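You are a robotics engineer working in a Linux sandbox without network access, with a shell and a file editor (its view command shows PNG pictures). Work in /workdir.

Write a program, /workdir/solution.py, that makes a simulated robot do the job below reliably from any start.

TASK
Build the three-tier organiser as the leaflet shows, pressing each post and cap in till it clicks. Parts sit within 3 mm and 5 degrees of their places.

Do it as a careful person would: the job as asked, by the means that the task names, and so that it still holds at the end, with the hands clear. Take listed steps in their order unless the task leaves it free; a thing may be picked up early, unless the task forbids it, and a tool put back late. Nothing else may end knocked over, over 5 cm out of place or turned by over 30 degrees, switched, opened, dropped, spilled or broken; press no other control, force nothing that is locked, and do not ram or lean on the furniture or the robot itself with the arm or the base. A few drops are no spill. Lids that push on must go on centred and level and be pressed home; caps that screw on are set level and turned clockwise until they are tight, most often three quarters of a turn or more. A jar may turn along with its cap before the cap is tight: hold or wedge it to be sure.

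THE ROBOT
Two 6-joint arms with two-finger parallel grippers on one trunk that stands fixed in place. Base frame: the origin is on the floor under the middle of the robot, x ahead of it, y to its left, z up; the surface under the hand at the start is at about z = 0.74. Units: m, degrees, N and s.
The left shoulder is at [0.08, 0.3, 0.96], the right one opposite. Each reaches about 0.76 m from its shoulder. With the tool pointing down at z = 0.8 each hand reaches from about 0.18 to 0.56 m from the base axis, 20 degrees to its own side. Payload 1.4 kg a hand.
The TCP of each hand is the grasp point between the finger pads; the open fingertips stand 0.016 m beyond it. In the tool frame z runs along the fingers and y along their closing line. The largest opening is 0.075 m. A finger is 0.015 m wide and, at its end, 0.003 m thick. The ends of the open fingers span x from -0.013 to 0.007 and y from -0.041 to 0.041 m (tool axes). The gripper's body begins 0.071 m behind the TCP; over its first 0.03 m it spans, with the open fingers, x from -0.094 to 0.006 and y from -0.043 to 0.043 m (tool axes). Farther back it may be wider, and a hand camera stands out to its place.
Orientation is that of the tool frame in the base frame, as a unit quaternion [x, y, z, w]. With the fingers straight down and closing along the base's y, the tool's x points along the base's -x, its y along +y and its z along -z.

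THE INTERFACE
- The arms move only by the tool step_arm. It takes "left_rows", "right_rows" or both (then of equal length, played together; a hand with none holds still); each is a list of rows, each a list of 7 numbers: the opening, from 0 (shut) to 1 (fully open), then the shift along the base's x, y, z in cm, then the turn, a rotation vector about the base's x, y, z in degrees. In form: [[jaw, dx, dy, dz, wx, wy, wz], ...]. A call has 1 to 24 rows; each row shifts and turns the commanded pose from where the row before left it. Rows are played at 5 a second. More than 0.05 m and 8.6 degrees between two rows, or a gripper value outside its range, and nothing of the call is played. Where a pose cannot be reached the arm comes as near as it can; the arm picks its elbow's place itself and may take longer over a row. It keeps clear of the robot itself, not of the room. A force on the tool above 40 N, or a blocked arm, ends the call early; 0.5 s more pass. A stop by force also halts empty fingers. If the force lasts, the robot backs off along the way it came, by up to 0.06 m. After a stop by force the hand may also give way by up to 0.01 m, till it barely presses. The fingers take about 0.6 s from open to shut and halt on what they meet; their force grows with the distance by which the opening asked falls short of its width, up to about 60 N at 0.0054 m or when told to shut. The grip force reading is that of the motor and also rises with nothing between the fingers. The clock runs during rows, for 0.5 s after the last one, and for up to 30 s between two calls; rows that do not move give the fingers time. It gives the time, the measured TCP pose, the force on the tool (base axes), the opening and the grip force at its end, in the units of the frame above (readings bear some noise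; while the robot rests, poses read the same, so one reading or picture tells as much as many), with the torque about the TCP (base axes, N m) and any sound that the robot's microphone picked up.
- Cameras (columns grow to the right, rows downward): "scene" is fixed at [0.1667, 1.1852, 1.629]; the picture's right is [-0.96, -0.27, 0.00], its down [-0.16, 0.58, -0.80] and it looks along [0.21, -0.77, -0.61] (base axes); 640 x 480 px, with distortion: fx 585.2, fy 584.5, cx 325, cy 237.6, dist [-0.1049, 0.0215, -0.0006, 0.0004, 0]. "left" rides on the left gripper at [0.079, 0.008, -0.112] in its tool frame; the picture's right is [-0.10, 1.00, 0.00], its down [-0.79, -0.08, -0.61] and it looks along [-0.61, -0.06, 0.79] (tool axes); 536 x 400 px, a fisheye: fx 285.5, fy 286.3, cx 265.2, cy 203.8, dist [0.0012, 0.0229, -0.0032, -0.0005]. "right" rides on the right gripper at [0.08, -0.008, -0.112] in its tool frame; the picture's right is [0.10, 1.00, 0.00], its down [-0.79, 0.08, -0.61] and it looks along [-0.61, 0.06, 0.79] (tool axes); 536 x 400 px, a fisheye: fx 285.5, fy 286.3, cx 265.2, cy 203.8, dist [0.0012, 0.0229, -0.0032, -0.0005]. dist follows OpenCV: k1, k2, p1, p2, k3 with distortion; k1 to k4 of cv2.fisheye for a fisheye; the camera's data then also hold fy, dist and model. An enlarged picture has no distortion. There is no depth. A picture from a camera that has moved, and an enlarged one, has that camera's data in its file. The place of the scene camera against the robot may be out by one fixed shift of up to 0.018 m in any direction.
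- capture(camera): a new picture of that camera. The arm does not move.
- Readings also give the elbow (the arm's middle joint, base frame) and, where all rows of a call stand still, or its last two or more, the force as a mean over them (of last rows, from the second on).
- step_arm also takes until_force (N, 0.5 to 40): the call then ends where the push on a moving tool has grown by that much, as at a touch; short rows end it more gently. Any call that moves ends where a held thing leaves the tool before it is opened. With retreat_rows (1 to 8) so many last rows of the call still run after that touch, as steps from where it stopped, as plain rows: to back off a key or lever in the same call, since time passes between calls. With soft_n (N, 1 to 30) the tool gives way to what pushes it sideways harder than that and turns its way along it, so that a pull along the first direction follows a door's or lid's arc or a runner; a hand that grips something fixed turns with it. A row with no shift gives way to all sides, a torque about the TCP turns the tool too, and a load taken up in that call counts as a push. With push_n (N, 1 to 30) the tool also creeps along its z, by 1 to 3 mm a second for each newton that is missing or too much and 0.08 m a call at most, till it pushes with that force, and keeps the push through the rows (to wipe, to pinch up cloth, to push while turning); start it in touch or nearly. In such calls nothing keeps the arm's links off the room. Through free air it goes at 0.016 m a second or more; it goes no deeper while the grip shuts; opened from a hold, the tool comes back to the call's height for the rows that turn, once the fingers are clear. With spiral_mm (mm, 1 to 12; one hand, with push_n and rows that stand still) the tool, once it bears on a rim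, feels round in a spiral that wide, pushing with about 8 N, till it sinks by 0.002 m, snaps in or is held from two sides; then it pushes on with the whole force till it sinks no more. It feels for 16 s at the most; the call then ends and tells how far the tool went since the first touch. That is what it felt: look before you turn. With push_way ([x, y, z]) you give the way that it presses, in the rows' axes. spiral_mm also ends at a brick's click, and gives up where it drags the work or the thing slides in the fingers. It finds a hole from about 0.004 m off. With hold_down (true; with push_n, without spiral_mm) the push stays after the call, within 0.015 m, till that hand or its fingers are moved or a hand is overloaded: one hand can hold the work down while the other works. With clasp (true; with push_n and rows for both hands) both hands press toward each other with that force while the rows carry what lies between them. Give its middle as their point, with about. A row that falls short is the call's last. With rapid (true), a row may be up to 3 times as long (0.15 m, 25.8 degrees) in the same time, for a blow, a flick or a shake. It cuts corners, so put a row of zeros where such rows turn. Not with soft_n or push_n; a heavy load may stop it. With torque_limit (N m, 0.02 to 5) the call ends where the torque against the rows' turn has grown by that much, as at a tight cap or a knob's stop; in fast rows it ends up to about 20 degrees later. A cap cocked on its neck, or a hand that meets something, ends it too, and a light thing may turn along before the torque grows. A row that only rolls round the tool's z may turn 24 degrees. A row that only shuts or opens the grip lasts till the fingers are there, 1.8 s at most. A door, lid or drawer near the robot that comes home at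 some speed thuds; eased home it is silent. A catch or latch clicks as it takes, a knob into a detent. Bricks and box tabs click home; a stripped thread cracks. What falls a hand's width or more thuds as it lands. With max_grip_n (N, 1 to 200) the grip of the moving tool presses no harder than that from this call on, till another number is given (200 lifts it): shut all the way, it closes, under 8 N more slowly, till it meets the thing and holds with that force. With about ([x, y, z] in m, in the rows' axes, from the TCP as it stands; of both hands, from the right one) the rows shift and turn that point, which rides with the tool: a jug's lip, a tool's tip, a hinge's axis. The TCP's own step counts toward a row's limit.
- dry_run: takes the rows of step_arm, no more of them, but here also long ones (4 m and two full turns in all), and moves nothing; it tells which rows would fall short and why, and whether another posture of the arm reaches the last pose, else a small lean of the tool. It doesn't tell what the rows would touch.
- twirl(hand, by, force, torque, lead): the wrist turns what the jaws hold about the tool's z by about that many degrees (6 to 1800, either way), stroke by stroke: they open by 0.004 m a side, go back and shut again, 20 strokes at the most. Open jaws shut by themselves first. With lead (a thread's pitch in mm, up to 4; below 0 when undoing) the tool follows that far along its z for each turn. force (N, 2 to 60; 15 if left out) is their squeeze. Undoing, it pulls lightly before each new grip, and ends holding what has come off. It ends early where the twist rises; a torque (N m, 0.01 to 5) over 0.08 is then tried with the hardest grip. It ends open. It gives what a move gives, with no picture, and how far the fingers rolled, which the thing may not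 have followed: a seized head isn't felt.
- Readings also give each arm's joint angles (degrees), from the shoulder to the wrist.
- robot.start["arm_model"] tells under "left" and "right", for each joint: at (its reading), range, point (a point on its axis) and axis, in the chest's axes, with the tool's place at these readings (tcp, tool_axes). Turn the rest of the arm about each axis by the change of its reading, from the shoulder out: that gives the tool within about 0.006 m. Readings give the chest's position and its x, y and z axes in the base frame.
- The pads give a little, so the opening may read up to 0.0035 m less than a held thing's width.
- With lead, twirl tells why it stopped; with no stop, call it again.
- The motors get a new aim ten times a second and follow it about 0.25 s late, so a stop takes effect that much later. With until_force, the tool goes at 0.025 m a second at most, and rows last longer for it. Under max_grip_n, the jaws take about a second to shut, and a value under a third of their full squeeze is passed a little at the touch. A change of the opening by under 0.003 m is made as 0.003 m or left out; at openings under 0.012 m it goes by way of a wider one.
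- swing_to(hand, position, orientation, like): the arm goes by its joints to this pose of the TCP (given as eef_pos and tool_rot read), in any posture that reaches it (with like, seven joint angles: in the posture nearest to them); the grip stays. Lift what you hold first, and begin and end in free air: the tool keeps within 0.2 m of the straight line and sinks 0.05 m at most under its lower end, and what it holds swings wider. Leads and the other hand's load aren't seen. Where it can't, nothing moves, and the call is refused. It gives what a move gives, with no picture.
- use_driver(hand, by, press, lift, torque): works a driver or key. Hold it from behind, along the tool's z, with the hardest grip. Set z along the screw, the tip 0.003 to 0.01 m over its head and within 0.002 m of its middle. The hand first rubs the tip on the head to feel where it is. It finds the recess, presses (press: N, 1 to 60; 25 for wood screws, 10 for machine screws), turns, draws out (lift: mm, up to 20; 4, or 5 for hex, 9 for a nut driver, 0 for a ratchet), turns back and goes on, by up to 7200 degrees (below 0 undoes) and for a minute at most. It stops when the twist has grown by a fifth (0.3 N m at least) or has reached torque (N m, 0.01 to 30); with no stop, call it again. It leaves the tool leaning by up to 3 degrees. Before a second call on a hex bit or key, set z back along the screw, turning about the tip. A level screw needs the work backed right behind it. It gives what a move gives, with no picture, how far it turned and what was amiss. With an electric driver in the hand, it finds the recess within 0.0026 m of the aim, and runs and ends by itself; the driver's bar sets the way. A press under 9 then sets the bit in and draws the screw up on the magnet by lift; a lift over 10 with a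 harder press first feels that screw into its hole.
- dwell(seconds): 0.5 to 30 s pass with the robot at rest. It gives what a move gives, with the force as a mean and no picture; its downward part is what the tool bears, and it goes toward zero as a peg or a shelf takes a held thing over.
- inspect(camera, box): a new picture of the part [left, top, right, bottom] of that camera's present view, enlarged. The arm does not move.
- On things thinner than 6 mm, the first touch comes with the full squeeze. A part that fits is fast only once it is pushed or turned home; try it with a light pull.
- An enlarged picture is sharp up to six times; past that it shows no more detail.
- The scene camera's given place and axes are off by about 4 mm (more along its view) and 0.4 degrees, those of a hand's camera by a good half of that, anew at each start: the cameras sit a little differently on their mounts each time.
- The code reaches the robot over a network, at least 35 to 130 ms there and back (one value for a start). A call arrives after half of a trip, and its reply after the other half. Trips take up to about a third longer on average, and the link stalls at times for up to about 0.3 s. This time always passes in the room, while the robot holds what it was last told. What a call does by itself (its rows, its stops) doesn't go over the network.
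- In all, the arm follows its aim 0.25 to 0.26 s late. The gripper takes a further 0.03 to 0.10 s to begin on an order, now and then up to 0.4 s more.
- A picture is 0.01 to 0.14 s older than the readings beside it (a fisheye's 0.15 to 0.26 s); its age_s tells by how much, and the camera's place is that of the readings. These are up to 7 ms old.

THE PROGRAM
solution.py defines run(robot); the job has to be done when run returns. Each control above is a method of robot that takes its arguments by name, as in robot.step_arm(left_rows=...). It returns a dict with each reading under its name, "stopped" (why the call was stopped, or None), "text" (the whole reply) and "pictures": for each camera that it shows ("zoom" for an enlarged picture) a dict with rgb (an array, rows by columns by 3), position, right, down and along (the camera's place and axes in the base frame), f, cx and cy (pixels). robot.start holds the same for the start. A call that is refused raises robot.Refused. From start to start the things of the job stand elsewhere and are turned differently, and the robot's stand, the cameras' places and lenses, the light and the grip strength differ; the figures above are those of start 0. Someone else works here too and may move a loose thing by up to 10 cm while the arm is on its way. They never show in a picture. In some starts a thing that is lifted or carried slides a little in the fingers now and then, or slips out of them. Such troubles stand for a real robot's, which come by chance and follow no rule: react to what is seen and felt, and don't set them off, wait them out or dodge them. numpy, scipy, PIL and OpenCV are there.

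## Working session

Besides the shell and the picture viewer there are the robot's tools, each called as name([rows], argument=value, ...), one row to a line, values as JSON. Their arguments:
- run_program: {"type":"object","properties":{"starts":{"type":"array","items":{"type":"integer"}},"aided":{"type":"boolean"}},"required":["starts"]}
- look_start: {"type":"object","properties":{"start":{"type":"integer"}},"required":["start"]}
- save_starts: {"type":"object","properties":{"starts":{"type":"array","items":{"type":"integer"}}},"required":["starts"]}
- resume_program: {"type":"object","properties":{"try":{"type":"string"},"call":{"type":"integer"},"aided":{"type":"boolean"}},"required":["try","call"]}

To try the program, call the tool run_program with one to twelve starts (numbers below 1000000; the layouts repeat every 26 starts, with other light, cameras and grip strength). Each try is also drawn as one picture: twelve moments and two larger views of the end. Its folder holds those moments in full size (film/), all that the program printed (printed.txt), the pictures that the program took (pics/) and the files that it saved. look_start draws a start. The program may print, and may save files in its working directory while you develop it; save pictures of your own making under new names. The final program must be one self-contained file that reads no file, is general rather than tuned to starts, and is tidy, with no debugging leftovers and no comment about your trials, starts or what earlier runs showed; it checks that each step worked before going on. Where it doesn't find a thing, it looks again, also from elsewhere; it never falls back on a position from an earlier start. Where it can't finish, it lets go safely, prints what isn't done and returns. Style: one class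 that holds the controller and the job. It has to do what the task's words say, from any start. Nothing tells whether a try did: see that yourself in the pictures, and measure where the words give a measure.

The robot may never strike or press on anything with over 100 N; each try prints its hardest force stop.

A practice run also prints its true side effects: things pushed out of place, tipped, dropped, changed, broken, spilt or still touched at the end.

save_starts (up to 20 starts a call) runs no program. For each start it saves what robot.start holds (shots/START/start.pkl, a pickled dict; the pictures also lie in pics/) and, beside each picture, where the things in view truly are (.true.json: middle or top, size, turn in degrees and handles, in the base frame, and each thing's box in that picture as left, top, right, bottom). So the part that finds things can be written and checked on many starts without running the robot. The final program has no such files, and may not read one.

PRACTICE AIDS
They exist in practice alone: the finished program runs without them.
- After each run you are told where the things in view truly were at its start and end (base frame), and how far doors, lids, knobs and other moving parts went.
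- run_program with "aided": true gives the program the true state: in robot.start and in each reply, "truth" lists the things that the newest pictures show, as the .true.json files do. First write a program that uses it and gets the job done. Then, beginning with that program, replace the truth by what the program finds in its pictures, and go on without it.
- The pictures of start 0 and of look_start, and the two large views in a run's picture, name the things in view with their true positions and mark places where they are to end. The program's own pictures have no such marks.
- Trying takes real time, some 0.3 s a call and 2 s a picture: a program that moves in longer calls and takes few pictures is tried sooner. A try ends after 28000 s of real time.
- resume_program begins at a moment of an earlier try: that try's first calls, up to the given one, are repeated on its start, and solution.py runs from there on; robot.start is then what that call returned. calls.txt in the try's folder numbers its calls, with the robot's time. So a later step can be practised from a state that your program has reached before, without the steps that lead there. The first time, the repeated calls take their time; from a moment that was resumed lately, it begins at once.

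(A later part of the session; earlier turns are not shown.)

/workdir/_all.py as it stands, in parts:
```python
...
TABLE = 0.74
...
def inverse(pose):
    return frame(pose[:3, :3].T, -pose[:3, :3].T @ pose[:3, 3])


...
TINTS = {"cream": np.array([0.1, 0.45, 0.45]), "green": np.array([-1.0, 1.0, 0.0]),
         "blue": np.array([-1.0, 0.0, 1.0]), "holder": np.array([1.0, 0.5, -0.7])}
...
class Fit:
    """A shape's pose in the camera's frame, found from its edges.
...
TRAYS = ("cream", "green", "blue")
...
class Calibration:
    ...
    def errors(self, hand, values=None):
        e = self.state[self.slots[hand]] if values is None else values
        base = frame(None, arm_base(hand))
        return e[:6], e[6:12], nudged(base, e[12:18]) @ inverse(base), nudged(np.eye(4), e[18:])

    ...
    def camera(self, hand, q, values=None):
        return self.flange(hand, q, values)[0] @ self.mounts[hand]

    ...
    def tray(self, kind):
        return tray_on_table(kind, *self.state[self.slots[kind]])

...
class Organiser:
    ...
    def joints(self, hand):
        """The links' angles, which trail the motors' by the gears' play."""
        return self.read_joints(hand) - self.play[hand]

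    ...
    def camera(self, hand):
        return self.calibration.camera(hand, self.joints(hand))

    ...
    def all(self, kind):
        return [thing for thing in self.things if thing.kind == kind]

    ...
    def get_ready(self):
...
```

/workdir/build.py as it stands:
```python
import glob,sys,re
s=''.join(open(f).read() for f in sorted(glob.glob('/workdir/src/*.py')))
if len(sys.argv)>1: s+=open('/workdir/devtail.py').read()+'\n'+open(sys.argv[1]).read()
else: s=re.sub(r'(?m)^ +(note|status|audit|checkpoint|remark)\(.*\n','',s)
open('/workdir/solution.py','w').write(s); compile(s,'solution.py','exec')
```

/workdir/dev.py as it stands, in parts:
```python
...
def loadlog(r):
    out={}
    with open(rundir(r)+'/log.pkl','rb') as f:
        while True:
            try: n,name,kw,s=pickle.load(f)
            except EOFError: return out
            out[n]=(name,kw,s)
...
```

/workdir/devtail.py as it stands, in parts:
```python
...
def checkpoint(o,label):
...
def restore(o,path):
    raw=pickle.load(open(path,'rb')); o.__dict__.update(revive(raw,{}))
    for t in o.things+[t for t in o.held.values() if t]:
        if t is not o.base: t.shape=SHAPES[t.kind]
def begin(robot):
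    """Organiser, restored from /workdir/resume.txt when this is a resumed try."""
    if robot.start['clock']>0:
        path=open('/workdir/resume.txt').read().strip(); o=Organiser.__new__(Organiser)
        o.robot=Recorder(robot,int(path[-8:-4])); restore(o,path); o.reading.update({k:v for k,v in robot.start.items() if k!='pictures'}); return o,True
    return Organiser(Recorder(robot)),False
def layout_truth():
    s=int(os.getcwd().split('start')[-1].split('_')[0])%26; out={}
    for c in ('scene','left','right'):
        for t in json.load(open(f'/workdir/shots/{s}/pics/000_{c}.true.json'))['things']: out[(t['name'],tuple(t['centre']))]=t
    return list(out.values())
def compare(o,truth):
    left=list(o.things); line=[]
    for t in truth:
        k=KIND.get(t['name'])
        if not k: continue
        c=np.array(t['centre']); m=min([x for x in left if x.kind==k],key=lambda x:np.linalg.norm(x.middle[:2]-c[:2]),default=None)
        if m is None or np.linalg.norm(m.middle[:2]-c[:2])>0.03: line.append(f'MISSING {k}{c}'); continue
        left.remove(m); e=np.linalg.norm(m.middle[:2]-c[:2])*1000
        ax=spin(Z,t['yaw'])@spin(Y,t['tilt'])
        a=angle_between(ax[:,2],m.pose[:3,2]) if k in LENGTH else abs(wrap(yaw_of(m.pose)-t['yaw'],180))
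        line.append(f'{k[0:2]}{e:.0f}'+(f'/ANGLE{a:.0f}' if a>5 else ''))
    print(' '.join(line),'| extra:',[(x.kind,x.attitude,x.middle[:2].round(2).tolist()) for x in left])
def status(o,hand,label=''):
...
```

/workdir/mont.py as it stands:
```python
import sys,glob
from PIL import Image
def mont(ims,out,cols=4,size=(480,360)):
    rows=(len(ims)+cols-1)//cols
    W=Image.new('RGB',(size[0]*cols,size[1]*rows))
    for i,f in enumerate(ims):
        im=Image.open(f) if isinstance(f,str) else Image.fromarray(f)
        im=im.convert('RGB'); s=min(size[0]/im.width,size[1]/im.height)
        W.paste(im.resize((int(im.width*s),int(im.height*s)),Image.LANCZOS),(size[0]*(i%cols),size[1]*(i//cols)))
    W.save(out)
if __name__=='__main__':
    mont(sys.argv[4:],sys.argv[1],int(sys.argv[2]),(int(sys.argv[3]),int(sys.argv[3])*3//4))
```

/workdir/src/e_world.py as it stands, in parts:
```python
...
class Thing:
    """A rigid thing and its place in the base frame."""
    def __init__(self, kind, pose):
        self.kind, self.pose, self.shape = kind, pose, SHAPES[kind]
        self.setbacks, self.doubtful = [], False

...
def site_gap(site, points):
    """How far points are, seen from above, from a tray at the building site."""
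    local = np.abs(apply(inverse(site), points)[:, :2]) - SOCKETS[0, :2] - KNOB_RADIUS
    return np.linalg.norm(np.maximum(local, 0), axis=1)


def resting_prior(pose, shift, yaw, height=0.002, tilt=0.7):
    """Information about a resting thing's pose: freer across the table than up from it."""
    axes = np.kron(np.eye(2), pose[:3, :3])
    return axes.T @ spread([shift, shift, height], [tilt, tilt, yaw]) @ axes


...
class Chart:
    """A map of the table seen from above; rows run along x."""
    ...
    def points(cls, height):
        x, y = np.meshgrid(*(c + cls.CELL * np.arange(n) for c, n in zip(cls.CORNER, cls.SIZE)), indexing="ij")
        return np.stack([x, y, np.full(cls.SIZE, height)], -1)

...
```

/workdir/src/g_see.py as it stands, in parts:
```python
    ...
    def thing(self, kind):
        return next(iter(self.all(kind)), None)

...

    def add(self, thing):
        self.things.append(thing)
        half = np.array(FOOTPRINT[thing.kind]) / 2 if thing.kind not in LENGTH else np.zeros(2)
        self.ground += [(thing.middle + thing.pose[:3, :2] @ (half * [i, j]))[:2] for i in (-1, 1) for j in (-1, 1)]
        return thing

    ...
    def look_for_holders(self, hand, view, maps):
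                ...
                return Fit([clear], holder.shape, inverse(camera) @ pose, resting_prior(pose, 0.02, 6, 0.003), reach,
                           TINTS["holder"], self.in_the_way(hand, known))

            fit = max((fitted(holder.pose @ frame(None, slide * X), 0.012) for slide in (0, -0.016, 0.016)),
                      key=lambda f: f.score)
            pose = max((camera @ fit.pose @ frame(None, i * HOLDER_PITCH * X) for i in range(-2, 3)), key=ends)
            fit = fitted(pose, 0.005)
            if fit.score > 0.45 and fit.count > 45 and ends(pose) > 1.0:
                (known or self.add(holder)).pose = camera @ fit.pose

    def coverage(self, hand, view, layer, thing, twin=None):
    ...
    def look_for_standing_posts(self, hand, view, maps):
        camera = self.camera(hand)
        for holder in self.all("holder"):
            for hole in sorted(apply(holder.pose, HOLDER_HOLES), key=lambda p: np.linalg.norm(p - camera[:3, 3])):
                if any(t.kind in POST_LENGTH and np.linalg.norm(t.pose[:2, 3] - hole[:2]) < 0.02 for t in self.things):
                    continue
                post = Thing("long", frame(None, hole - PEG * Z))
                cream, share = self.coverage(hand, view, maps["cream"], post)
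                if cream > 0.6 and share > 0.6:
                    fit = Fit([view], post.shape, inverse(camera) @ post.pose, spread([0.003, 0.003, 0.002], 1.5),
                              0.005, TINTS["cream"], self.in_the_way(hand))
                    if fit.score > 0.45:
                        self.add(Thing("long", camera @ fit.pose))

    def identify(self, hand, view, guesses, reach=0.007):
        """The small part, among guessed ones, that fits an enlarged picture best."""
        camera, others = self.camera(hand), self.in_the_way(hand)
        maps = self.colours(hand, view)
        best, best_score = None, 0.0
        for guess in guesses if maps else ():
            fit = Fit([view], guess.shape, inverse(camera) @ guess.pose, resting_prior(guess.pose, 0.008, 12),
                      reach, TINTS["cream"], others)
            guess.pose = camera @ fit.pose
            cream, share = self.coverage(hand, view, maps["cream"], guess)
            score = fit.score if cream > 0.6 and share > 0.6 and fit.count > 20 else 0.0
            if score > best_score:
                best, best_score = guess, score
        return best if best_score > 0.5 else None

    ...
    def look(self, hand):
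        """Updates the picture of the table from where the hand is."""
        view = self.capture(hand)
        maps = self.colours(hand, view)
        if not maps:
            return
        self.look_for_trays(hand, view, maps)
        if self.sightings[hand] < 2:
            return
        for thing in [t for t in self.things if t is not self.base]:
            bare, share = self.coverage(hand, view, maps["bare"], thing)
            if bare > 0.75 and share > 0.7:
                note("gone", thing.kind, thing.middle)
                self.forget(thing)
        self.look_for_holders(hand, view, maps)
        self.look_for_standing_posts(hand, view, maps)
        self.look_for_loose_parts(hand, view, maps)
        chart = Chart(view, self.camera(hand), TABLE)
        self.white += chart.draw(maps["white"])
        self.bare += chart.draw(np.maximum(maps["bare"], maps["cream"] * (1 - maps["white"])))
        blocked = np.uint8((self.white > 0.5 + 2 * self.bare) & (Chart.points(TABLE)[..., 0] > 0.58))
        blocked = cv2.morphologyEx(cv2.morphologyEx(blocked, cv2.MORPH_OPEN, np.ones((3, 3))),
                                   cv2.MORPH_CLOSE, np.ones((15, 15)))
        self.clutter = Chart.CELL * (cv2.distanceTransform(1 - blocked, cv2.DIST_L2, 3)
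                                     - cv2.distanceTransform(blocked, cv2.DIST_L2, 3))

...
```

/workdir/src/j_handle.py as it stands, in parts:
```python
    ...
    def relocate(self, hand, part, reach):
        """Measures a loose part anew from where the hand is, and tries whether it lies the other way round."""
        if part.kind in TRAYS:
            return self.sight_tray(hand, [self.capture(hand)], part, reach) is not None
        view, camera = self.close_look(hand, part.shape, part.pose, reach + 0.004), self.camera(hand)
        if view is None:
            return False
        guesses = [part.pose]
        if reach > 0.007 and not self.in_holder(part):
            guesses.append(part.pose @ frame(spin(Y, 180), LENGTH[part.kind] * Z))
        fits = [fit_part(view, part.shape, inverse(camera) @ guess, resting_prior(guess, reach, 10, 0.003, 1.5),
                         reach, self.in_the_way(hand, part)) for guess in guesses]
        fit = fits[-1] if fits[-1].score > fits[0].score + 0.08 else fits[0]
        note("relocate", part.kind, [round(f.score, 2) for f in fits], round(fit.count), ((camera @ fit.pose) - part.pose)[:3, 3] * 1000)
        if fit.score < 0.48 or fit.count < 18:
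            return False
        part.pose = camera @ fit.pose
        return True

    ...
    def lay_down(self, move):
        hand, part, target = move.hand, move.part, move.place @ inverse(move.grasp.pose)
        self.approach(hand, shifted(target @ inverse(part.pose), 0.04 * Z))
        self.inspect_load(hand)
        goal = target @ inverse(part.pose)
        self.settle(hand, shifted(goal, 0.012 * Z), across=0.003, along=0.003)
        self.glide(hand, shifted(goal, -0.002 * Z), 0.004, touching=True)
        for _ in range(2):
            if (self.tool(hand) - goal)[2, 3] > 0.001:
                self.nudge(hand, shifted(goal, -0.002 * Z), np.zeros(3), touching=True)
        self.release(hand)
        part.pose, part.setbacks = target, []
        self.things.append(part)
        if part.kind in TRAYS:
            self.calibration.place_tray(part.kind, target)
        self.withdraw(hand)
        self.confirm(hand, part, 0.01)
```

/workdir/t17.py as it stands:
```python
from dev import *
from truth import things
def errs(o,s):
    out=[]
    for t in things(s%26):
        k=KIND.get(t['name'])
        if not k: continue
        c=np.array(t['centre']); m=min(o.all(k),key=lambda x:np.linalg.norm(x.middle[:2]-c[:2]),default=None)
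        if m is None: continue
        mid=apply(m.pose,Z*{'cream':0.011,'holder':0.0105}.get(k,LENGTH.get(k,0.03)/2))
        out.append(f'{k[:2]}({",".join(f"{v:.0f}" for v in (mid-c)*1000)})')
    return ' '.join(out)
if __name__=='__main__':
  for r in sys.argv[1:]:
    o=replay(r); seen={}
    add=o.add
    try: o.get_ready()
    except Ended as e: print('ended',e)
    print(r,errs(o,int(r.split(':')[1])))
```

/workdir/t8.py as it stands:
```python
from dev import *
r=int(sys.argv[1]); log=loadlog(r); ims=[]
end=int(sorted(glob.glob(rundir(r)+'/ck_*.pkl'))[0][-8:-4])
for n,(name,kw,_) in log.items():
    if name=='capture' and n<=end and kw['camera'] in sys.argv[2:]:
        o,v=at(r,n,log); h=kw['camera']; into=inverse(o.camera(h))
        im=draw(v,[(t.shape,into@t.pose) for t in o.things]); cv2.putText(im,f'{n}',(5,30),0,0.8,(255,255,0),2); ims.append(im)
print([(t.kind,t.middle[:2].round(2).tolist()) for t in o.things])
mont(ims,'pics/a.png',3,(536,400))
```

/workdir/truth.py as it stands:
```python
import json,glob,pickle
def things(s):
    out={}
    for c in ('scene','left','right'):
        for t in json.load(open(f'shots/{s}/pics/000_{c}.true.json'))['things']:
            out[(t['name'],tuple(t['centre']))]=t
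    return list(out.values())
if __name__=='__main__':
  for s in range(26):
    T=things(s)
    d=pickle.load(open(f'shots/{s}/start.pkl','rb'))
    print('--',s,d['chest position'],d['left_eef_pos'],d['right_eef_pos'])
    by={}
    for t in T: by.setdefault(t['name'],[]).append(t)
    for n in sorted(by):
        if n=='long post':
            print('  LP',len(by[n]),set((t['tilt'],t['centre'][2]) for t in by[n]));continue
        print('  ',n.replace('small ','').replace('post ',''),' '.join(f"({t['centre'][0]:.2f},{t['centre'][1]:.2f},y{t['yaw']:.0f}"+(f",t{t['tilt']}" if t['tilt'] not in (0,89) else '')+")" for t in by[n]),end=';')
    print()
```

```bash
cd /workdir && python3 - <<'E'
s=open('src/e_world.py').read()
s=s.replace("self.setbacks, self.doubtful = [], False","self.setbacks, self.doubtful, self.sighting = [], False, None")
open('src/e_world.py','w').write(s)
s=open('src/g_see.py').read()
s=s.replace('''    def add(self, thing):
        self.things.append(thing)
''','''    def locate(self, hand, thing, seen):
        """Takes a thing's pose from what a hand's camera sees, and keeps the sighting for better calibrations."""
        thing.sighting = hand, self.joints(hand), seen
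        thing.pose = self.camera(hand) @ seen
        return thing

    def add(self, thing):
        self.things.append(thing)
''')
s=s.replace('''                (known or self.add(holder)).pose = camera @ fit.pose
''','''                self.locate(hand, known or self.add(holder), fit.pose)
''')
s=s.replace('''self.add(Thing("long", camera @ fit.pose))''','''self.add(self.locate(hand, post, fit.pose))''')
s=s.replace('''            fit = Fit([view], guess.shape, inverse(camera) @ guess.pose, resting_prior(guess.pose, 0.008, 12),
                      reach, TINTS["cream"], others)
            guess.pose = camera @ fit.pose
''','''            fit = Fit([view], guess.shape, inverse(camera) @ guess.pose, resting_prior(guess.pose, 0.008, 12, 0.001),
                      reach, TINTS["cream"], others)
            self.locate(hand, guess, fit.pose)
''')
s=s.replace('''        for thing in [t for t in self.things if t is not self.base]:
            bare, share''','''        for thing in [t for t in self.things if t is not self.base]:
            if thing.kind in TRAYS:
                thing.pose = self.calibration.tray(thing.kind)
            elif thing.sighting:
                thing.pose = self.calibration.camera(*thing.sighting[:2]) @ thing.sighting[2]
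            bare, share''')
s=s.replace('''        blocked = np.uint8((self.white''','''        for tray in (thing for thing in self.things if thing.kind in TRAYS):
            self.white *= site_gap(tray.pose, Chart.points(TABLE).reshape(-1, 3)).reshape(Chart.SIZE) > 0.012
        blocked = np.uint8((self.white''')
open('src/g_see.py','w').write(s)
s=open('src/j_handle.py').read()
s=s.replace('''        part.pose = camera @ fit.pose
        return True''','''        self.locate(hand, part, fit.pose)
        return True''')
s=s.replace("resting_prior(guess, reach, 10, 0.003, 1.5)","resting_prior(guess, reach, 10, 0.0015, 1.5)")
s=s.replace("part.pose, part.setbacks = target, []","part.pose, part.setbacks, part.sighting = target, [], None")
open('src/j_handle.py','w').write(s)
E
python3 t17.py 22:20 22:5 21:0 21:1; ls x; cat x/survey.py 2>/dev/null
```

```text
ended (13, 'step_arm')
22:20 cr(-9,-1,0) bl(-6,4,0) sh(42,-75,-3) sh(-193,-215,-4) sh(1,2,-4) sh(45,82,-4) ca(79,-960,-1) ca(167,-768,-1) ca(161,-175,-1) ca(1,7,-1) ho(17,-525,-5)
22:5 cr(-6,-3,0) gr(-5,-7,0) bl(-9,-3,0) lo(-2,-6,-1) lo(-1,-5,-3) lo(-1,-6,-4) lo(-2,-3,-3) sh(-4,1,-1) sh(-6,2,-3) sh(-6,-0,-2) sh(-4,4,-2) ca(-3,-7,1) ca(-3,-6,1) ca(-7,-1,0) ca(-5,-0,-0) ho(-5,-4,-3)
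21:0 cr(-0,1,0) gr(0,-3,0) bl(1,5,0) lo(1,1,2) lo(2,-2,-2) lo(2,-2,-2) lo(2,3,1) sh(3,3,-0) sh(4,2,-1) sh(-1,3,-0) sh(0,5,-2) ca(3,-2,-0) ca(3,-3,1) ca(1,1,3) ca(3,5,1) ho(3,-3,-2)
ended (32, 'inspect')
21:1 cr(-10,7,0) gr(-13,5,0) bl(-6,10,0) lo(-8,-44,-0) lo(-10,4,-0) lo(-6,-44,-1) lo(-8,4,-1) sh(-6,11,-1) sh(194,290,-1) sh(74,121,0) sh(-8,5,0) ca(-9,6,1) ca(35,-213,1) ca(105,188,1) ca(-6,8,1) ho(-3,3,-4)
e.py
first_complete.py
full.py
survey.py
def run(robot):
    o,_=begin(robot); t=time.time()
    for hand in HANDS:
        o.set_opening(hand,0.03); print(hand,o.find_fingers(hand),o.calibration.finger_shift[hand]*1000)
    o.survey()
    checkpoint(o,'surveyed')
    compare(o,layout_truth()); print(o.sightings,time.time()-t,o.robot.wait)
```

```bash
cd /workdir && cat > x/survey.py <<'E'
def run(robot):
    o,_=begin(robot); t=time.time()
    try: o.get_ready()
    finally:
        checkpoint(o,'surveyed')
        compare(o,layout_truth()); print('holders',len(o.all('holder')),o.sightings,round(time.time()-t),'search',open('notes.txt').read().count('search'),'fingers',[bool(v.any()) for v in o.calibration.finger_shift.values()])
E
sed -i "s/^        if t is not o.base: t.shape=SHAPES\[t.kind\]/        t.__dict__.setdefault('sighting',None)\n        if t is not o.base: t.shape=SHAPES[t.kind]/" devtail.py
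sed -i "s/for x in left\])$/for x in left if x.kind!='holder'])/" devtail.py
python3 build.py x/survey.py
```

```text
(no output)
```

run_program(starts=[28,29,30,32,33,34,35,36,37,38,39])

```text
start 28: the program ran to its end; ended at 102 s after 80 calls; force stops 0; side effects: none; picture: runs/023_start28/film.png
truly, at the start (base frame, m): small cream tray middle [0.536, 0.083, 0.759], turned 8.0 degrees; small green tray middle [0.581, 0.305, 0.755], turned -172.0 degrees; small blue tray middle [0.565, -0.24, 0.755], turned -85.0 degrees; long post middle [0.414, 0.368, 0.8], turned -92.0 degrees; long post middle [0.413, 0.32, 0.8], turned -92.0 degrees; long post middle [0.411, 0.272, 0.8], turned -92.0 degrees; long post middle [0.409, 0.224, 0.8], turned -92.0 degrees; short post middle [0.38, -0.044, 0.75], turned -66.0 degrees; short post middle [0.475, -0.439, 0.75], turned 8.0 degrees; short post middle [0.355, -0.35, 0.75], turned -66.0 degrees; short post middle [0.689, 0.021, 0.75], turned -121.0 degrees; post cap middle [0.342, 0.388, 0.753], turned 15.0 degrees; post cap middle [0.56, 0.435, 0.753], turned 134.0 degrees; post cap middle [0.652, -0.063, 0.753], turned -169.0 degrees; post cap middle [0.35, -0.14, 0.753], turned -31.0 degrees; post holder middle [0.43, -0.27, 0.75], turned -90.0 degrees
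truly, at the end (base frame, m): small cream tray middle [0.536, 0.083, 0.759], turned 8.0 degrees; small green tray middle [0.581, 0.305, 0.755], turned -172.0 degrees; small blue tray middle [0.565, -0.24, 0.755], turned -85.0 degrees; long post middle [0.414, 0.368, 0.8], turned -92.0 degrees; long post middle [0.413, 0.32, 0.8], turned -92.0 degrees; long post middle [0.411, 0.272, 0.8], turned -92.0 degrees; long post middle [0.409, 0.224, 0.8], turned -92.0 degrees; short post middle [0.38, -0.044, 0.75], turned -66.0 degrees; short post middle [0.475, -0.439, 0.75], turned 8.0 degrees; short post middle [0.355, -0.35, 0.75], turned -66.0 degrees; short post middle [0.689, 0.021, 0.75], turned -121.0 degrees; post cap middle [0.342, 0.388, 0.753], turned 15.0 degrees; post cap middle [0.56, 0.435, 0.753], turned 134.0 degrees; post cap middle [0.652, -0.063, 0.753], turned -169.0 degrees; post cap middle [0.35, -0.14, 0.753], turned -31.0 degrees; post holder middle [0.413, 0.344, 0.75], turned -92.0 degrees
cr5 gr7 bl4 lo5 lo4 lo5 lo4 sh1/ANGLE178 sh3/ANGLE177 sh1/ANGLE177 sh5/ANGLE178 ca7 ca7 ca5 ca2 ho4 | extra: []
holders 2 {'left': 15, 'right': 11} 214 search 0 fingers [True, True]

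start 29: the program ran to its end; ended at 110 s after 82 calls; force stops 0; side effects: none; picture: runs/023_start29/film.png
truly, at the start (base frame, m): small cream tray middle [0.653, -0.05, 0.759], turned 116.0 degrees; small green tray middle [0.62, 0.377, 0.755], turned 113.0 degrees; small blue tray middle [0.667, -0.438, 0.755], turned 10.0 degrees; long post middle [0.454, 0.266, 0.8], turned -86.0 degrees; long post middle [0.457, 0.218, 0.8], turned -86.0 degrees; long post middle [0.46, 0.17, 0.8], turned -86.0 degrees; long post middle [0.463, 0.122, 0.8], turned -86.0 degrees; short post middle [0.348, 0.07, 0.75], turned 7.0 degrees; short post middle [0.472, -0.024, 0.75], turned -132.0 degrees; short post middle [0.385, -0.112, 0.75], turned -38.0 degrees; short post middle [0.575, -0.29, 0.75], turned 91.0 degrees; post cap middle [0.438, 0.499, 0.753], turned 19.0 degrees; post cap middle [0.383, 0.245, 0.753], turned 93.0 degrees; post cap middle [0.511, -0.088, 0.753], turned 105.0 degrees; post cap middle [0.568, -0.213, 0.753], turned 119.0 degrees; post holder middle [0.43, -0.32, 0.75], turned -90.0 degrees
truly, at the end (base frame, m): small cream tray middle [0.653, -0.05, 0.759], turned 116.0 degrees; small green tray middle [0.62, 0.377, 0.755], turned 113.0 degrees; small blue tray middle [0.667, -0.438, 0.755], turned 10.0 degrees; long post middle [0.454, 0.266, 0.8], turned -86.0 degrees; long post middle [0.457, 0.218, 0.8], turned -86.0 degrees; long post middle [0.46, 0.17, 0.8], turned -86.0 degrees; long post middle [0.463, 0.122, 0.8], turned -86.0 degrees; short post middle [0.348, 0.07, 0.75], turned 7.0 degrees; short post middle [0.472, -0.024, 0.75], turned -132.0 degrees; short post middle [0.385, -0.112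, 0.75], turned -38.0 degrees; short post middle [0.575, -0.29, 0.75], turned 91.0 degrees; post cap middle [0.438, 0.499, 0.753], turned 19.0 degrees; post cap middle [0.383, 0.245, 0.753], turned 93.0 degrees; post cap middle [0.511, -0.088, 0.753], turned 105.0 degrees; post cap middle [0.568, -0.213, 0.753], turned 119.0 degrees; post holder middle [0.43, -0.32, 0.75], turned -90.0 degrees
cr12 gr9 bl14 lo6 lo7 lo7 lo8 sh6/ANGLE177 sh8/ANGLE178 sh8/ANGLE178 sh10/ANGLE178 ca6 ca6 ca9 ca10 ho7 | extra: []
holders 2 {'left': 11, 'right': 11} 220 search 0 fingers [True, True]

start 30: the program ran to its end; ended at 283 s after 205 calls; force stops 0; side effects: none; picture: runs/023_start30/film.png
truly, at the start (base frame, m): small cream tray middle [0.468, -0.133, 0.759], turned -86.0 degrees; small green tray middle [0.602, 0.223, 0.755], turned 78.0 degrees; small blue tray middle [0.58, -0.354, 0.755], turned -19.0 degrees; long post middle [0.38, 0.241, 0.8], turned -83.0 degrees; long post middle [0.386, 0.193, 0.8], turned -83.0 degrees; long post middle [0.392, 0.146, 0.8], turned -83.0 degrees; long post middle [0.398, 0.098, 0.8], turned -83.0 degrees; short post middle [0.323, -0.582, 0.75], turned 69.0 degrees; short post middle [0.457, -0.61, 0.75], turned 54.0 degrees; short post middle [0.635, -0.146, 0.75], turned -165.0 degrees; short post middle [0.434, -0.347, 0.75], turned 82.0 degrees; post cap middle [0.471, 0.321, 0.753], turned 98.0 degrees; post cap middle [0.589, -0.023, 0.753], turned 58.0 degrees; post cap middle [0.312, -0.356, 0.753], turned -105.0 degrees; post cap middle [0.31, -0.509, 0.753], turned -47.0 degrees; post holder middle [0.38, -0.42, 0.75], turned -90.0 degrees
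truly, at the end (base frame, m): small cream tray middle [0.468, -0.133, 0.759], turned -86.0 degrees; small green tray middle [0.602, 0.223, 0.755], turned 78.0 degrees; small blue tray middle [0.58, -0.354, 0.755], turned -19.0 degrees; long post middle [0.38, 0.241, 0.8], turned -83.0 degrees; long post middle [0.386, 0.193, 0.8], turned -83.0 degrees; long post middle [0.392, 0.146, 0.8], turned -83.0 degrees; long post middle [0.398, 0.098, 0.8], turned -83.0 degrees; short post middle [0.323, -0.582, 0.75], turned 69.0 degrees; short post middle [0.457, -0.61, 0.75], turned 54.0 degrees; short post middle [0.635, -0.146, 0.75], turned -165.0 degrees; short post middle [0.434, -0.347, 0.75], turned 82.0 degrees; post cap middle [0.471, 0.321, 0.753], turned 98.0 degrees; post cap middle [0.589, -0.023, 0.753], turned 58.0 degrees; post cap middle [0.312, -0.356, 0.753], turned -105.0 degrees; post cap middle [0.31, -0.509, 0.753], turned -47.0 degrees; post holder middle [0.38, -0.42, 0.75], turned -90.0 degrees
cr19 gr20 bl20 lo16 lo16 lo16 lo19/ANGLE5 MISSING short[ 0.32 -0.58  0.75] MISSING short[ 0.46 -0.61  0.75] sh17/ANGLE178 sh28/ANGLE176 ca18 ca19 MISSING cap[ 0.31 -0.36  0.75] MISSING cap[ 0.31 -0.51  0.75] ho18 | extra: []
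holders 2 {'left': 14, 'right': 4} 426 search 12 fingers [True, True]

start 32: the program ran to its end; ended at 103 s after 78 calls; force stops 0; side effects: none; picture: runs/023_start32/film.png
truly, at the start (base frame, m): small cream tray middle [0.681, 0.01, 0.759], turned 161.0 degrees; small green tray middle [0.572, 0.272, 0.755], turned 88.0 degrees; small blue tray middle [0.585, -0.43, 0.755], turned -94.0 degrees; long post middle [0.353, 0.253, 0.8], turned -85.0 degrees; long post middle [0.357, 0.205, 0.8], turned -85.0 degrees; long post middle [0.361, 0.157, 0.8], turned -85.0 degrees; long post middle [0.365, 0.109, 0.8], turned -85.0 degrees; short post middle [0.42, -0.152, 0.75], turned -5.0 degrees; short post middle [0.372, -0.539, 0.75], turned 89.0 degrees; short post middle [0.541, -0.159, 0.75], turned -11.0 degrees; short post middle [0.49, 0.003, 0.75], turned 127.0 degrees; post cap middle [0.479, 0.413, 0.753], turned 3.0 degrees; post cap middle [0.451, 0.274, 0.753], turned -143.0 degrees; post cap middle [0.501, -0.286, 0.753], turned 58.0 degrees; post cap middle [0.398, 0.009, 0.753], turned 139.0 degrees; post holder middle [0.355, 0.229, 0.75], turned -85.0 degrees
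truly, at the end (base frame, m): small cream tray middle [0.681, 0.01, 0.759], turned 161.0 degrees; small green tray middle [0.572, 0.272, 0.755], turned 88.0 degrees; small blue tray middle [0.585, -0.43, 0.755], turned -94.0 degrees; long post middle [0.353, 0.253, 0.8], turned -85.0 degrees; long post middle [0.357, 0.205, 0.8], turned -85.0 degrees; long post middle [0.361, 0.157, 0.8], turned -85.0 degrees; long post middle [0.365, 0.109, 0.8], turned -85.0 degrees; short post middle [0.42, -0.152, 0.75], turned -5.0 degrees; short post middle [0.372, -0.539, 0.75], turned 89.0 degrees; short post middle [0.541, -0.159, 0.75], turned -11.0 degrees; short post middle [0.49, 0.003, 0.75], turned 127.0 degrees; post cap middle [0.479, 0.413, 0.753], turned 3.0 degrees; post cap middle [0.451, 0.274, 0.753], turned -143.0 degrees; post cap middle [0.501, -0.286, 0.753], turned 58.0 degrees; post cap middle [0.398, 0.009, 0.753], turned 139.0 degrees; post holder middle [0.38, -0.32, 0.75], turned -90.0 degrees
cr11 gr9 bl18 lo13 lo13 lo14 lo14 sh16/ANGLE178 sh24/ANGLE177 sh16/ANGLE177 sh17/ANGLE178 ca7 ca10 ca17 ca16 ho12 | extra: []
holders 2 {'left': 14, 'right': 8} 218 search 0 fingers [True, True]

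start 33: the program ran to its end; ended at 109 s after 88 calls; force stops 0; side effects: none; picture: runs/023_start33/film.png
truly, at the start (base frame, m): small cream tray middle [0.515, -0.121, 0.759], turned -128.0 degrees; small green tray middle [0.534, 0.221, 0.755], turned 101.0 degrees; small blue tray middle [0.627, -0.371, 0.755], turned -66.0 degrees; long post middle [0.38, 0.204, 0.8], turned -90.0 degrees; long post middle [0.38, 0.156, 0.8], turned -90.0 degrees; long post middle [0.38, 0.108, 0.8], turned -90.0 degrees; long post middle [0.38, 0.06, 0.8], turned -90.0 degrees; short post middle [0.357, -0.636, 0.75], turned 52.0 degrees; short post middle [0.34, -0.097, 0.75], turned -146.0 degrees; short post middle [0.316, -0.323, 0.75], turned 79.0 degrees; short post middle [0.485, -0.577, 0.75], turned -29.0 degrees; post cap middle [0.326, 0.216, 0.753], turned -47.0 degrees; post cap middle [0.436, 0.401, 0.753], turned -56.0 degrees; post cap middle [0.308, -0.429, 0.753], turned 36.0 degrees; post cap middle [0.308, -0.521, 0.753], turned -78.0 degrees; post holder middle [0.38, -0.42, 0.75], turned -90.0 degrees
truly, at the end (base frame, m): small cream tray middle [0.515, -0.121, 0.759], turned -128.0 degrees; small green tray middle [0.534, 0.221, 0.755], turned 101.0 degrees; small blue tray middle [0.627, -0.371, 0.755], turned -66.0 degrees; long post middle [0.38, 0.204, 0.8], turned -90.0 degrees; long post middle [0.38, 0.156, 0.8], turned -90.0 degrees; long post middle [0.38, 0.108, 0.8], turned -90.0 degrees; long post middle [0.38, 0.06, 0.8], turned -90.0 degrees; short post middle [0.357, -0.636, 0.75], turned 52.0 degrees; short post middle [0.34, -0.097, 0.75], turned -146.0 degrees; short post middle [0.316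, -0.323, 0.75], turned 79.0 degrees; short post middle [0.485, -0.577, 0.75], turned -29.0 degrees; post cap middle [0.326, 0.216, 0.753], turned -47.0 degrees; post cap middle [0.436, 0.401, 0.753], turned -56.0 degrees; post cap middle [0.308, -0.429, 0.753], turned 36.0 degrees; post cap middle [0.308, -0.521, 0.753], turned -78.0 degrees; post holder middle [0.38, -0.42, 0.75], turned -90.0 degrees
cr11 gr11 bl15 lo9 lo10 lo7 lo8 sh13/ANGLE178 sh10/ANGLE178 sh10/ANGLE177 sh16/ANGLE177 ca6 ca8 ca11 ca12 MISSING holder[0.38 0.18 0.75] | extra: []
holders 2 {'left': 10, 'right': 13} 223 search 0 fingers [True, True]

start 34: the program ran to its end; ended at 108 s after 89 calls; force stops 0; side effects: none; picture: runs/023_start34/film.png
truly, at the start (base frame, m): small cream tray middle [0.532, -0.05, 0.759], turned -69.0 degrees; small green tray middle [0.489, 0.3, 0.755], turned -84.0 degrees; small blue tray middle [0.529, -0.485, 0.755], turned 39.0 degrees; long post middle [0.29, 0.24, 0.8], turned -93.0 degrees; long post middle [0.287, 0.192, 0.8], turned -93.0 degrees; long post middle [0.285, 0.144, 0.8], turned -93.0 degrees; long post middle [0.282, 0.096, 0.8], turned -93.0 degrees; short post middle [0.366, -0.028, 0.75], turned -4.0 degrees; short post middle [0.262, -0.321, 0.75], turned -101.0 degrees; short post middle [0.346, -0.16, 0.75], turned -119.0 degrees; short post middle [0.257, -0.406, 0.75], turned 98.0 degrees; post cap middle [0.364, 0.267, 0.753], turned 18.0 degrees; post cap middle [0.294, 0.039, 0.753], turned -20.0 degrees; post cap middle [0.375, -0.554, 0.753], turned 85.0 degrees; post cap middle [0.281, -0.596, 0.753], turned 154.0 degrees; post holder middle [0.289, 0.216, 0.75], turned -93.0 degrees
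truly, at the end (base frame, m): small cream tray middle [0.532, -0.05, 0.759], turned -69.0 degrees; small green tray middle [0.489, 0.3, 0.755], turned -84.0 degrees; small blue tray middle [0.529, -0.485, 0.755], turned 39.0 degrees; long post middle [0.29, 0.24, 0.8], turned -93.0 degrees; long post middle [0.287, 0.192, 0.8], turned -93.0 degrees; long post middle [0.285, 0.144, 0.8], turned -93.0 degrees; long post middle [0.282, 0.096, 0.8], turned -93.0 degrees; short post middle [0.366, -0.028, 0.75], turned -4.0 degrees; short post middle [0.262, -0.321, 0.75], turned -101.0 degrees; short post middle [0.346, -0.16, 0.75], turned -119.0 degrees; short post middle [0.257, -0.406, 0.75], turned 98.0 degrees; post cap middle [0.364, 0.267, 0.753], turned 18.0 degrees; post cap middle [0.294, 0.039, 0.753], turned -20.0 degrees; post cap middle [0.375, -0.554, 0.753], turned 85.0 degrees; post cap middle [0.281, -0.596, 0.753], turned 154.0 degrees; post holder middle [0.33, -0.37, 0.75], turned -90.0 degrees
cr9 gr7 bl14 lo4 lo5 lo5 lo5 sh8/ANGLE178 sh8/ANGLE177 sh8/ANGLE178 sh10/ANGLE178 ca5 ca4 ca14 ca14 ho4 | extra: []
holders 2 {'left': 12, 'right': 16} 221 search 0 fingers [True, True]

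start 35: the program ran to its end; ended at 106 s after 80 calls; force stops 0; side effects: none; picture: runs/023_start35/film.png
truly, at the start (base frame, m): small cream tray middle [0.573, -0.047, 0.759], turned 111.0 degrees; small green tray middle [0.59, 0.2, 0.755], turned -88.0 degrees; small blue tray middle [0.679, -0.309, 0.755], turned 90.0 degrees; long post middle [0.412, 0.218, 0.8], turned -86.0 degrees; long post middle [0.416, 0.17, 0.8], turned -86.0 degrees; long post middle [0.419, 0.122, 0.8], turned -86.0 degrees; long post middle [0.423, 0.074, 0.8], turned -86.0 degrees; short post middle [0.381, -0.021, 0.75], turned 63.0 degrees; short post middle [0.396, -0.574, 0.75], turned -32.0 degrees; short post middle [0.571, -0.281, 0.75], turned 78.0 degrees; short post middle [0.545, -0.44, 0.75], turned 172.0 degrees; post cap middle [0.6, 0.361, 0.753], turned -67.0 degrees; post cap middle [0.491, 0.206, 0.753], turned 100.0 degrees; post cap middle [0.56, -0.201, 0.753], turned 3.0 degrees; post cap middle [0.36, -0.316, 0.753], turned 24.0 degrees; post holder middle [0.43, -0.32, 0.75], turned -90.0 degrees
truly, at the end (base frame, m): small cream tray middle [0.573, -0.047, 0.759], turned 111.0 degrees; small green tray middle [0.59, 0.2, 0.755], turned -88.0 degrees; small blue tray middle [0.679, -0.309, 0.755], turned 90.0 degrees; long post middle [0.412, 0.218, 0.8], turned -86.0 degrees; long post middle [0.416, 0.17, 0.8], turned -86.0 degrees; long post middle [0.419, 0.122, 0.8], turned -86.0 degrees; long post middle [0.423, 0.074, 0.8], turned -86.0 degrees; short post middle [0.381, -0.021, 0.75], turned 63.0 degrees; short post middle [0.396, -0.574, 0.75], turned -32.0 degrees; short post middle [0.571, -0.281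, 0.75], turned 78.0 degrees; short post middle [0.545, -0.44, 0.75], turned 172.0 degrees; post cap middle [0.6, 0.361, 0.753], turned -67.0 degrees; post cap middle [0.491, 0.206, 0.753], turned 100.0 degrees; post cap middle [0.56, -0.201, 0.753], turned 3.0 degrees; post cap middle [0.36, -0.316, 0.753], turned 24.0 degrees; post holder middle [0.43, -0.32, 0.75], turned -90.0 degrees
cr9 gr9 bl12 lo9 lo10 lo9 lo5 sh7/ANGLE177 sh10/ANGLE177 sh8/ANGLE177 sh12/ANGLE178 ca8 ca7 ca10 ca8 ho6 | extra: []
holders 2 {'left': 16, 'right': 15} 224 search 0 fingers [True, True]

start 36: the program ran to its end; ended at 108 s after 81 calls; force stops 0; side effects: none; picture: runs/023_start36/film.png
truly, at the start (base frame, m): small cream tray middle [0.616, -0.111, 0.759], turned -15.0 degrees; small green tray middle [0.525, 0.224, 0.755], turned 88.0 degrees; small blue tray middle [0.75, -0.341, 0.755], turned -167.0 degrees; long post middle [0.343, 0.288, 0.8], turned -78.0 degrees; long post middle [0.353, 0.241, 0.8], turned -78.0 degrees; long post middle [0.363, 0.194, 0.8], turned -78.0 degrees; long post middle [0.373, 0.148, 0.8], turned -78.0 degrees; short post middle [0.381, -0.101, 0.75], turned 161.0 degrees; short post middle [0.636, -0.27, 0.75], turned 60.0 degrees; short post middle [0.299, -0.127, 0.75], turned 72.0 degrees; short post middle [0.315, -0.358, 0.75], turned -165.0 degrees; post cap middle [0.463, -0.056, 0.753], turned -79.0 degrees; post cap middle [0.424, 0.274, 0.753], turned -174.0 degrees; post cap middle [0.371, -0.565, 0.753], turned 145.0 degrees; post cap middle [0.507, -0.255, 0.753], turned 64.0 degrees; post holder middle [0.368, -0.389, 0.75], turned -71.0 degrees
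truly, at the end (base frame, m): small cream tray middle [0.616, -0.111, 0.759], turned -15.0 degrees; small green tray middle [0.525, 0.224, 0.755], turned 88.0 degrees; small blue tray middle [0.75, -0.341, 0.755], turned -167.0 degrees; long post middle [0.343, 0.288, 0.8], turned -78.0 degrees; long post middle [0.353, 0.241, 0.8], turned -78.0 degrees; long post middle [0.363, 0.194, 0.8], turned -78.0 degrees; long post middle [0.373, 0.148, 0.8], turned -78.0 degrees; short post middle [0.381, -0.101, 0.75], turned 161.0 degrees; short post middle [0.636, -0.27, 0.75], turned 60.0 degrees; short post middle [0.299, -0.127, 0.75], turned 72.0 degrees; short post middle [0.315, -0.358, 0.75], turned -165.0 degrees; post cap middle [0.463, -0.056, 0.753], turned -79.0 degrees; post cap middle [0.424, 0.274, 0.753], turned -174.0 degrees; post cap middle [0.371, -0.565, 0.753], turned 145.0 degrees; post cap middle [0.507, -0.255, 0.753], turned 64.0 degrees; post holder middle [0.368, -0.389, 0.75], turned -71.0 degrees
cr6 gr5 bl8 lo1 lo4 lo3 lo1 sh3/ANGLE178 sh6/ANGLE92 sh3/ANGLE177 sh4/ANGLE95 ca5 ca2 ca7 ca6 ho4 | extra: []
holders 2 {'left': 15, 'right': 14} 224 search 0 fingers [True, True]

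start 37: the program ran to its end; ended at 235 s after 167 calls; force stops 0; side effects: none; picture: runs/023_start37/film.png
truly, at the start (base frame, m): small cream tray middle [0.569, -0.094, 0.759], turned -120.0 degrees; small green tray middle [0.517, 0.22, 0.755], turned 120.0 degrees; small blue tray middle [0.529, -0.32, 0.755], turned -177.0 degrees; long post middle [0.321, 0.221, 0.8], turned -94.0 degrees; long post middle [0.318, 0.173, 0.8], turned -94.0 degrees; long post middle [0.315, 0.125, 0.8], turned -94.0 degrees; long post middle [0.312, 0.078, 0.8], turned -94.0 degrees; short post middle [0.294, -0.125, 0.75], turned -39.0 degrees; short post middle [0.365, -0.037, 0.75], turned -11.0 degrees; short post middle [0.327, 0.01, 0.75], turned 12.0 degrees; short post middle [0.437, -0.58, 0.75], turned -166.0 degrees; post cap middle [0.246, 0.274, 0.753], turned -88.0 degrees; post cap middle [0.312, 0.453, 0.753], turned 50.0 degrees; post cap middle [0.457, -0.493, 0.753], turned -108.0 degrees; post cap middle [0.316, -0.556, 0.753], turned 21.0 degrees; post holder middle [0.33, -0.37, 0.75], turned -90.0 degrees
truly, at the end (base frame, m): small cream tray middle [0.569, -0.094, 0.759], turned -120.0 degrees; small green tray middle [0.517, 0.22, 0.755], turned 120.0 degrees; small blue tray middle [0.529, -0.32, 0.755], turned -177.0 degrees; long post middle [0.321, 0.221, 0.8], turned -94.0 degrees; long post middle [0.318, 0.173, 0.8], turned -94.0 degrees; long post middle [0.315, 0.125, 0.8], turned -94.0 degrees; long post middle [0.312, 0.078, 0.8], turned -94.0 degrees; short post middle [0.294, -0.125, 0.75], turned -39.0 degrees; short post middle [0.365, -0.037, 0.75], turned -11.0 degrees; short post middle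 [0.327, 0.01, 0.75], turned 12.0 degrees; short post middle [0.437, -0.58, 0.75], turned -166.0 degrees; post cap middle [0.246, 0.274, 0.753], turned -88.0 degrees; post cap middle [0.312, 0.453, 0.753], turned 50.0 degrees; post cap middle [0.457, -0.493, 0.753], turned -108.0 degrees; post cap middle [0.316, -0.556, 0.753], turned 21.0 degrees; post holder middle [0.33, -0.37, 0.75], turned -90.0 degrees
cr3 gr4 bl4 lo4 lo3 lo3 lo2 sh2/ANGLE178 sh1/ANGLE177 sh2/ANGLE177 sh6/ANGLE178 MISSING cap[0.25 0.27 0.75] ca7 ca4 ca6 ho4 | extra: []
holders 2 {'left': 21, 'right': 22} 349 search 12 fingers [True, True]

start 38: the program ran to its end; ended at 104 s after 75 calls; force stops 0; side effects: none; picture: runs/023_start38/film.png
truly, at the start (base frame, m): small cream tray middle [0.653, -0.121, 0.759], turned -163.0 degrees; small green tray middle [0.539, 0.187, 0.755], turned -140.0 degrees; small blue tray middle [0.57, -0.347, 0.755], turned -79.0 degrees; long post middle [0.36, 0.293, 0.8], turned -91.0 degrees; long post middle [0.359, 0.245, 0.8], turned -91.0 degrees; long post middle [0.359, 0.197, 0.8], turned -91.0 degrees; long post middle [0.358, 0.149, 0.8], turned -91.0 degrees; short post middle [0.277, -0.503, 0.75], turned 74.0 degrees; short post middle [0.477, -0.544, 0.75], turned -166.0 degrees; short post middle [0.384, -0.133, 0.75], turned -37.0 degrees; short post middle [0.378, -0.561, 0.75], turned -149.0 degrees; post cap middle [0.348, 0.036, 0.753], turned -141.0 degrees; post cap middle [0.468, 0.333, 0.753], turned 9.0 degrees; post cap middle [0.435, -0.3, 0.753], turned 120.0 degrees; post cap middle [0.412, -0.215, 0.753], turned -132.0 degrees; post holder middle [0.33, -0.37, 0.75], turned -90.0 degrees
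truly, at the end (base frame, m): small cream tray middle [0.653, -0.121, 0.759], turned -163.0 degrees; small green tray middle [0.539, 0.187, 0.755], turned -140.0 degrees; small blue tray middle [0.57, -0.347, 0.755], turned -79.0 degrees; long post middle [0.36, 0.293, 0.8], turned -91.0 degrees; long post middle [0.359, 0.245, 0.8], turned -91.0 degrees; long post middle [0.359, 0.197, 0.8], turned -91.0 degrees; long post middle [0.358, 0.149, 0.8], turned -91.0 degrees; short post middle [0.277, -0.503, 0.75], turned 74.0 degrees; short post middle [0.477, -0.544, 0.75], turned -166.0 degrees; short post middle [0.384, -0.133, 0.75], turned -37.0 degrees; short post middle [0.378, -0.561, 0.75], turned -149.0 degrees; post cap middle [0.348, 0.036, 0.753], turned -141.0 degrees; post cap middle [0.468, 0.333, 0.753], turned 9.0 degrees; post cap middle [0.435, -0.3, 0.753], turned 120.0 degrees; post cap middle [0.412, -0.215, 0.753], turned -132.0 degrees; post holder middle [0.33, -0.37, 0.75], turned -90.0 degrees
cr7 gr5 bl6 lo5 lo6 lo3 lo4 sh1/ANGLE178 sh4/ANGLE178 sh1/ANGLE178 sh3/ANGLE178 ca2 ca5 ca3 ca3 ho6 | extra: []
holders 2 {'left': 12, 'right': 16} 210 search 0 fingers [True, True]

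start 39: the program ran to its end; ended at 115 s after 85 calls; force stops 0; side effects: none; picture: runs/023_start39/film.png
truly, at the start (base frame, m): small cream tray middle [0.502, -0.032, 0.759], turned -106.0 degrees; small green tray middle [0.535, 0.256, 0.755], turned -144.0 degrees; small blue tray middle [0.565, -0.406, 0.755], turned 155.0 degrees; long post middle [0.338, 0.205, 0.8], turned -89.0 degrees; long post middle [0.339, 0.157, 0.8], turned -89.0 degrees; long post middle [0.34, 0.109, 0.8], turned -89.0 degrees; long post middle [0.341, 0.061, 0.8], turned -89.0 degrees; short post middle [0.339, -0.03, 0.75], turned -34.0 degrees; short post middle [0.528, -0.199, 0.75], turned 49.0 degrees; short post middle [0.336, -0.595, 0.75], turned -10.0 degrees; short post middle [0.343, -0.179, 0.75], turned -16.0 degrees; post cap middle [0.412, 0.495, 0.753], turned 29.0 degrees; post cap middle [0.353, 0.371, 0.753], turned -73.0 degrees; post cap middle [0.669, -0.15, 0.753], turned -91.0 degrees; post cap middle [0.431, -0.634, 0.753], turned 45.0 degrees; post holder middle [0.338, 0.181, 0.75], turned -89.0 degrees
truly, at the end (base frame, m): small cream tray middle [0.502, -0.032, 0.759], turned -106.0 degrees; small green tray middle [0.535, 0.256, 0.755], turned -144.0 degrees; small blue tray middle [0.565, -0.406, 0.755], turned 155.0 degrees; long post middle [0.338, 0.205, 0.8], turned -89.0 degrees; long post middle [0.339, 0.157, 0.8], turned -89.0 degrees; long post middle [0.34, 0.109, 0.8], turned -89.0 degrees; long post middle [0.341, 0.061, 0.8], turned -89.0 degrees; short post middle [0.339, -0.03, 0.75], turned -34.0 degrees; short post middle [0.528, -0.199, 0.75], turned 49.0 degrees; short post middle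 [0.336, -0.595, 0.75], turned -10.0 degrees; short post middle [0.343, -0.179, 0.75], turned -16.0 degrees; post cap middle [0.412, 0.495, 0.753], turned 29.0 degrees; post cap middle [0.353, 0.371, 0.753], turned -73.0 degrees; post cap middle [0.669, -0.15, 0.753], turned -91.0 degrees; post cap middle [0.431, -0.634, 0.753], turned 45.0 degrees; post holder middle [0.38, -0.37, 0.75], turned -90.0 degrees
cr6 gr7 bl8 lo5 lo4 lo5 lo5 sh4/ANGLE178 sh7/ANGLE177 sh8/ANGLE177 sh6/ANGLE177 ca8 ca7 ca8 ca10 ho6 | extra: []
holders 2 {'left': 11, 'right': 16} 230 search 0 fingers [True, True]
```

```bash
cd /workdir
sed -i 's/r=int(sys.argv\[1\])/r=sys.argv[1]/' t8.py; grep -v search runs/023_start30/notes.txt | cut -c1-90 | head -40; python3 - <<'E'
from dev import *
log=loadlog('23:30'); print([(n,v[1]['camera'][0]) for n,v in log.items() if v[0]=='capture'])
E
```

```text
sight cream 0.43 324 [-12.15  28.41   2.64]
sight cream 0.33 196 [ 2.3  17.46  3.73]
sight green 0.49 329 [ 7.56 16.53 -8.96]
sight blue 0.73 539 [ 27.41  -1.93 -31.92]
sight blue 0.25 161 [ 7.78 -7.14 -8.37]
sight cream 0.79 622 [  1.83   1.39 -16.49]
sight cream 0.12 64 [ -3.54 -24.5    1.73]
sight blue 0.83 243 [ -3.69   9.81 -40.5 ]
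sight cream 0.83 513 [ -3.58  -1.01 -26.81]
sight cream 0.33 179 [ 4.36 19.2  14.69]
sight green 0.34 90 [-30.56  23.52  -2.84]
sight green 0.6 135 [  5.66  24.73 -13.61]
sight blue 0.73 554 [ 14.34 -29.71 -44.15]
sight blue 0.27 206 [-29.63  -0.59 -12.87]
sight cream 0.41 294 [ 10.19  -3.07 -38.23]
sight cream 0.19 137 [-0.67  4.16 -3.01]
sight blue 0.39 129 [-2.86 -0.81 -7.66]
sight cream 0.28 116 [ 11.95 -18.86 -13.17]
sight cream 0.23 114 [ 3.63 -7.53  2.65]
sight green 0.31 183 [-16.21 -28.01  -8.82]
sight green 0.58 318 [ 38.55  13.63 -34.17]
sight green 0.25 170 [  4.5    3.6  -10.18]
sight cream 0.82 570 [-6.83 -7.49 -6.74]
sight cream 0.37 190 [ 1.27 -7.58 11.21]
sight green 0.43 190 [45.32 17.69  1.62]
sight green 0.54 267 [ 8.27 20.18 -9.99]
sight green 0.25 151 [18.27 20.06 11.45]
sight cream 0.16 114 [-3.31 -1.1   0.55]
sight cream 0.34 183 [ 3.36 -0.8  -5.51]
sight blue 0.52 104 [-10.36  10.46   5.69]
sight cream 0.36 236 [ 28.99  36.64 -33.66]
sight cream 0.33 201 [  5.68 -14.37 -20.33]
sight blue 0.28 134 [-19.49 -13.03 -20.41]
sight blue 0.36 189 [ 14.1    1.24 -13.99]
sight blue 0.28 145 [ 24.51   7.35 -17.07]
sight cream 0.47 221 [  9.21 -14.11  -4.91]
sight cream 0.18 88 [ 2.82 -2.37 -3.05]
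sight green 0.33 190 [ 21.7  -22.16  15.09]
gone holder [0.36 0.22 0.75]
sight cream 0.44 256 [-19.86  24.03  13.45]
[(8, 'r'), (10, 'r'), (12, 'r'), (20, 'r'), (26, 'r'), (32, 'r'), (39, 'r'), (52, 'r'), (62, 'r'), (77, 'l'), (79, 'l'), (81, 'l'), (88, 'l'), (95, 'l'), (97, 'l'), (99, 'l'), (103, 'l'), (106, 'l'), (110, 'r'), (119, 'l'), (124, 'l'), (134, 'r'), (147, 'l'), (154, 'r'), (167, 'l'), (170, 'l'), (177, 'r'), (190, 'l'), (195, 'r'), (204, 'l')]
```

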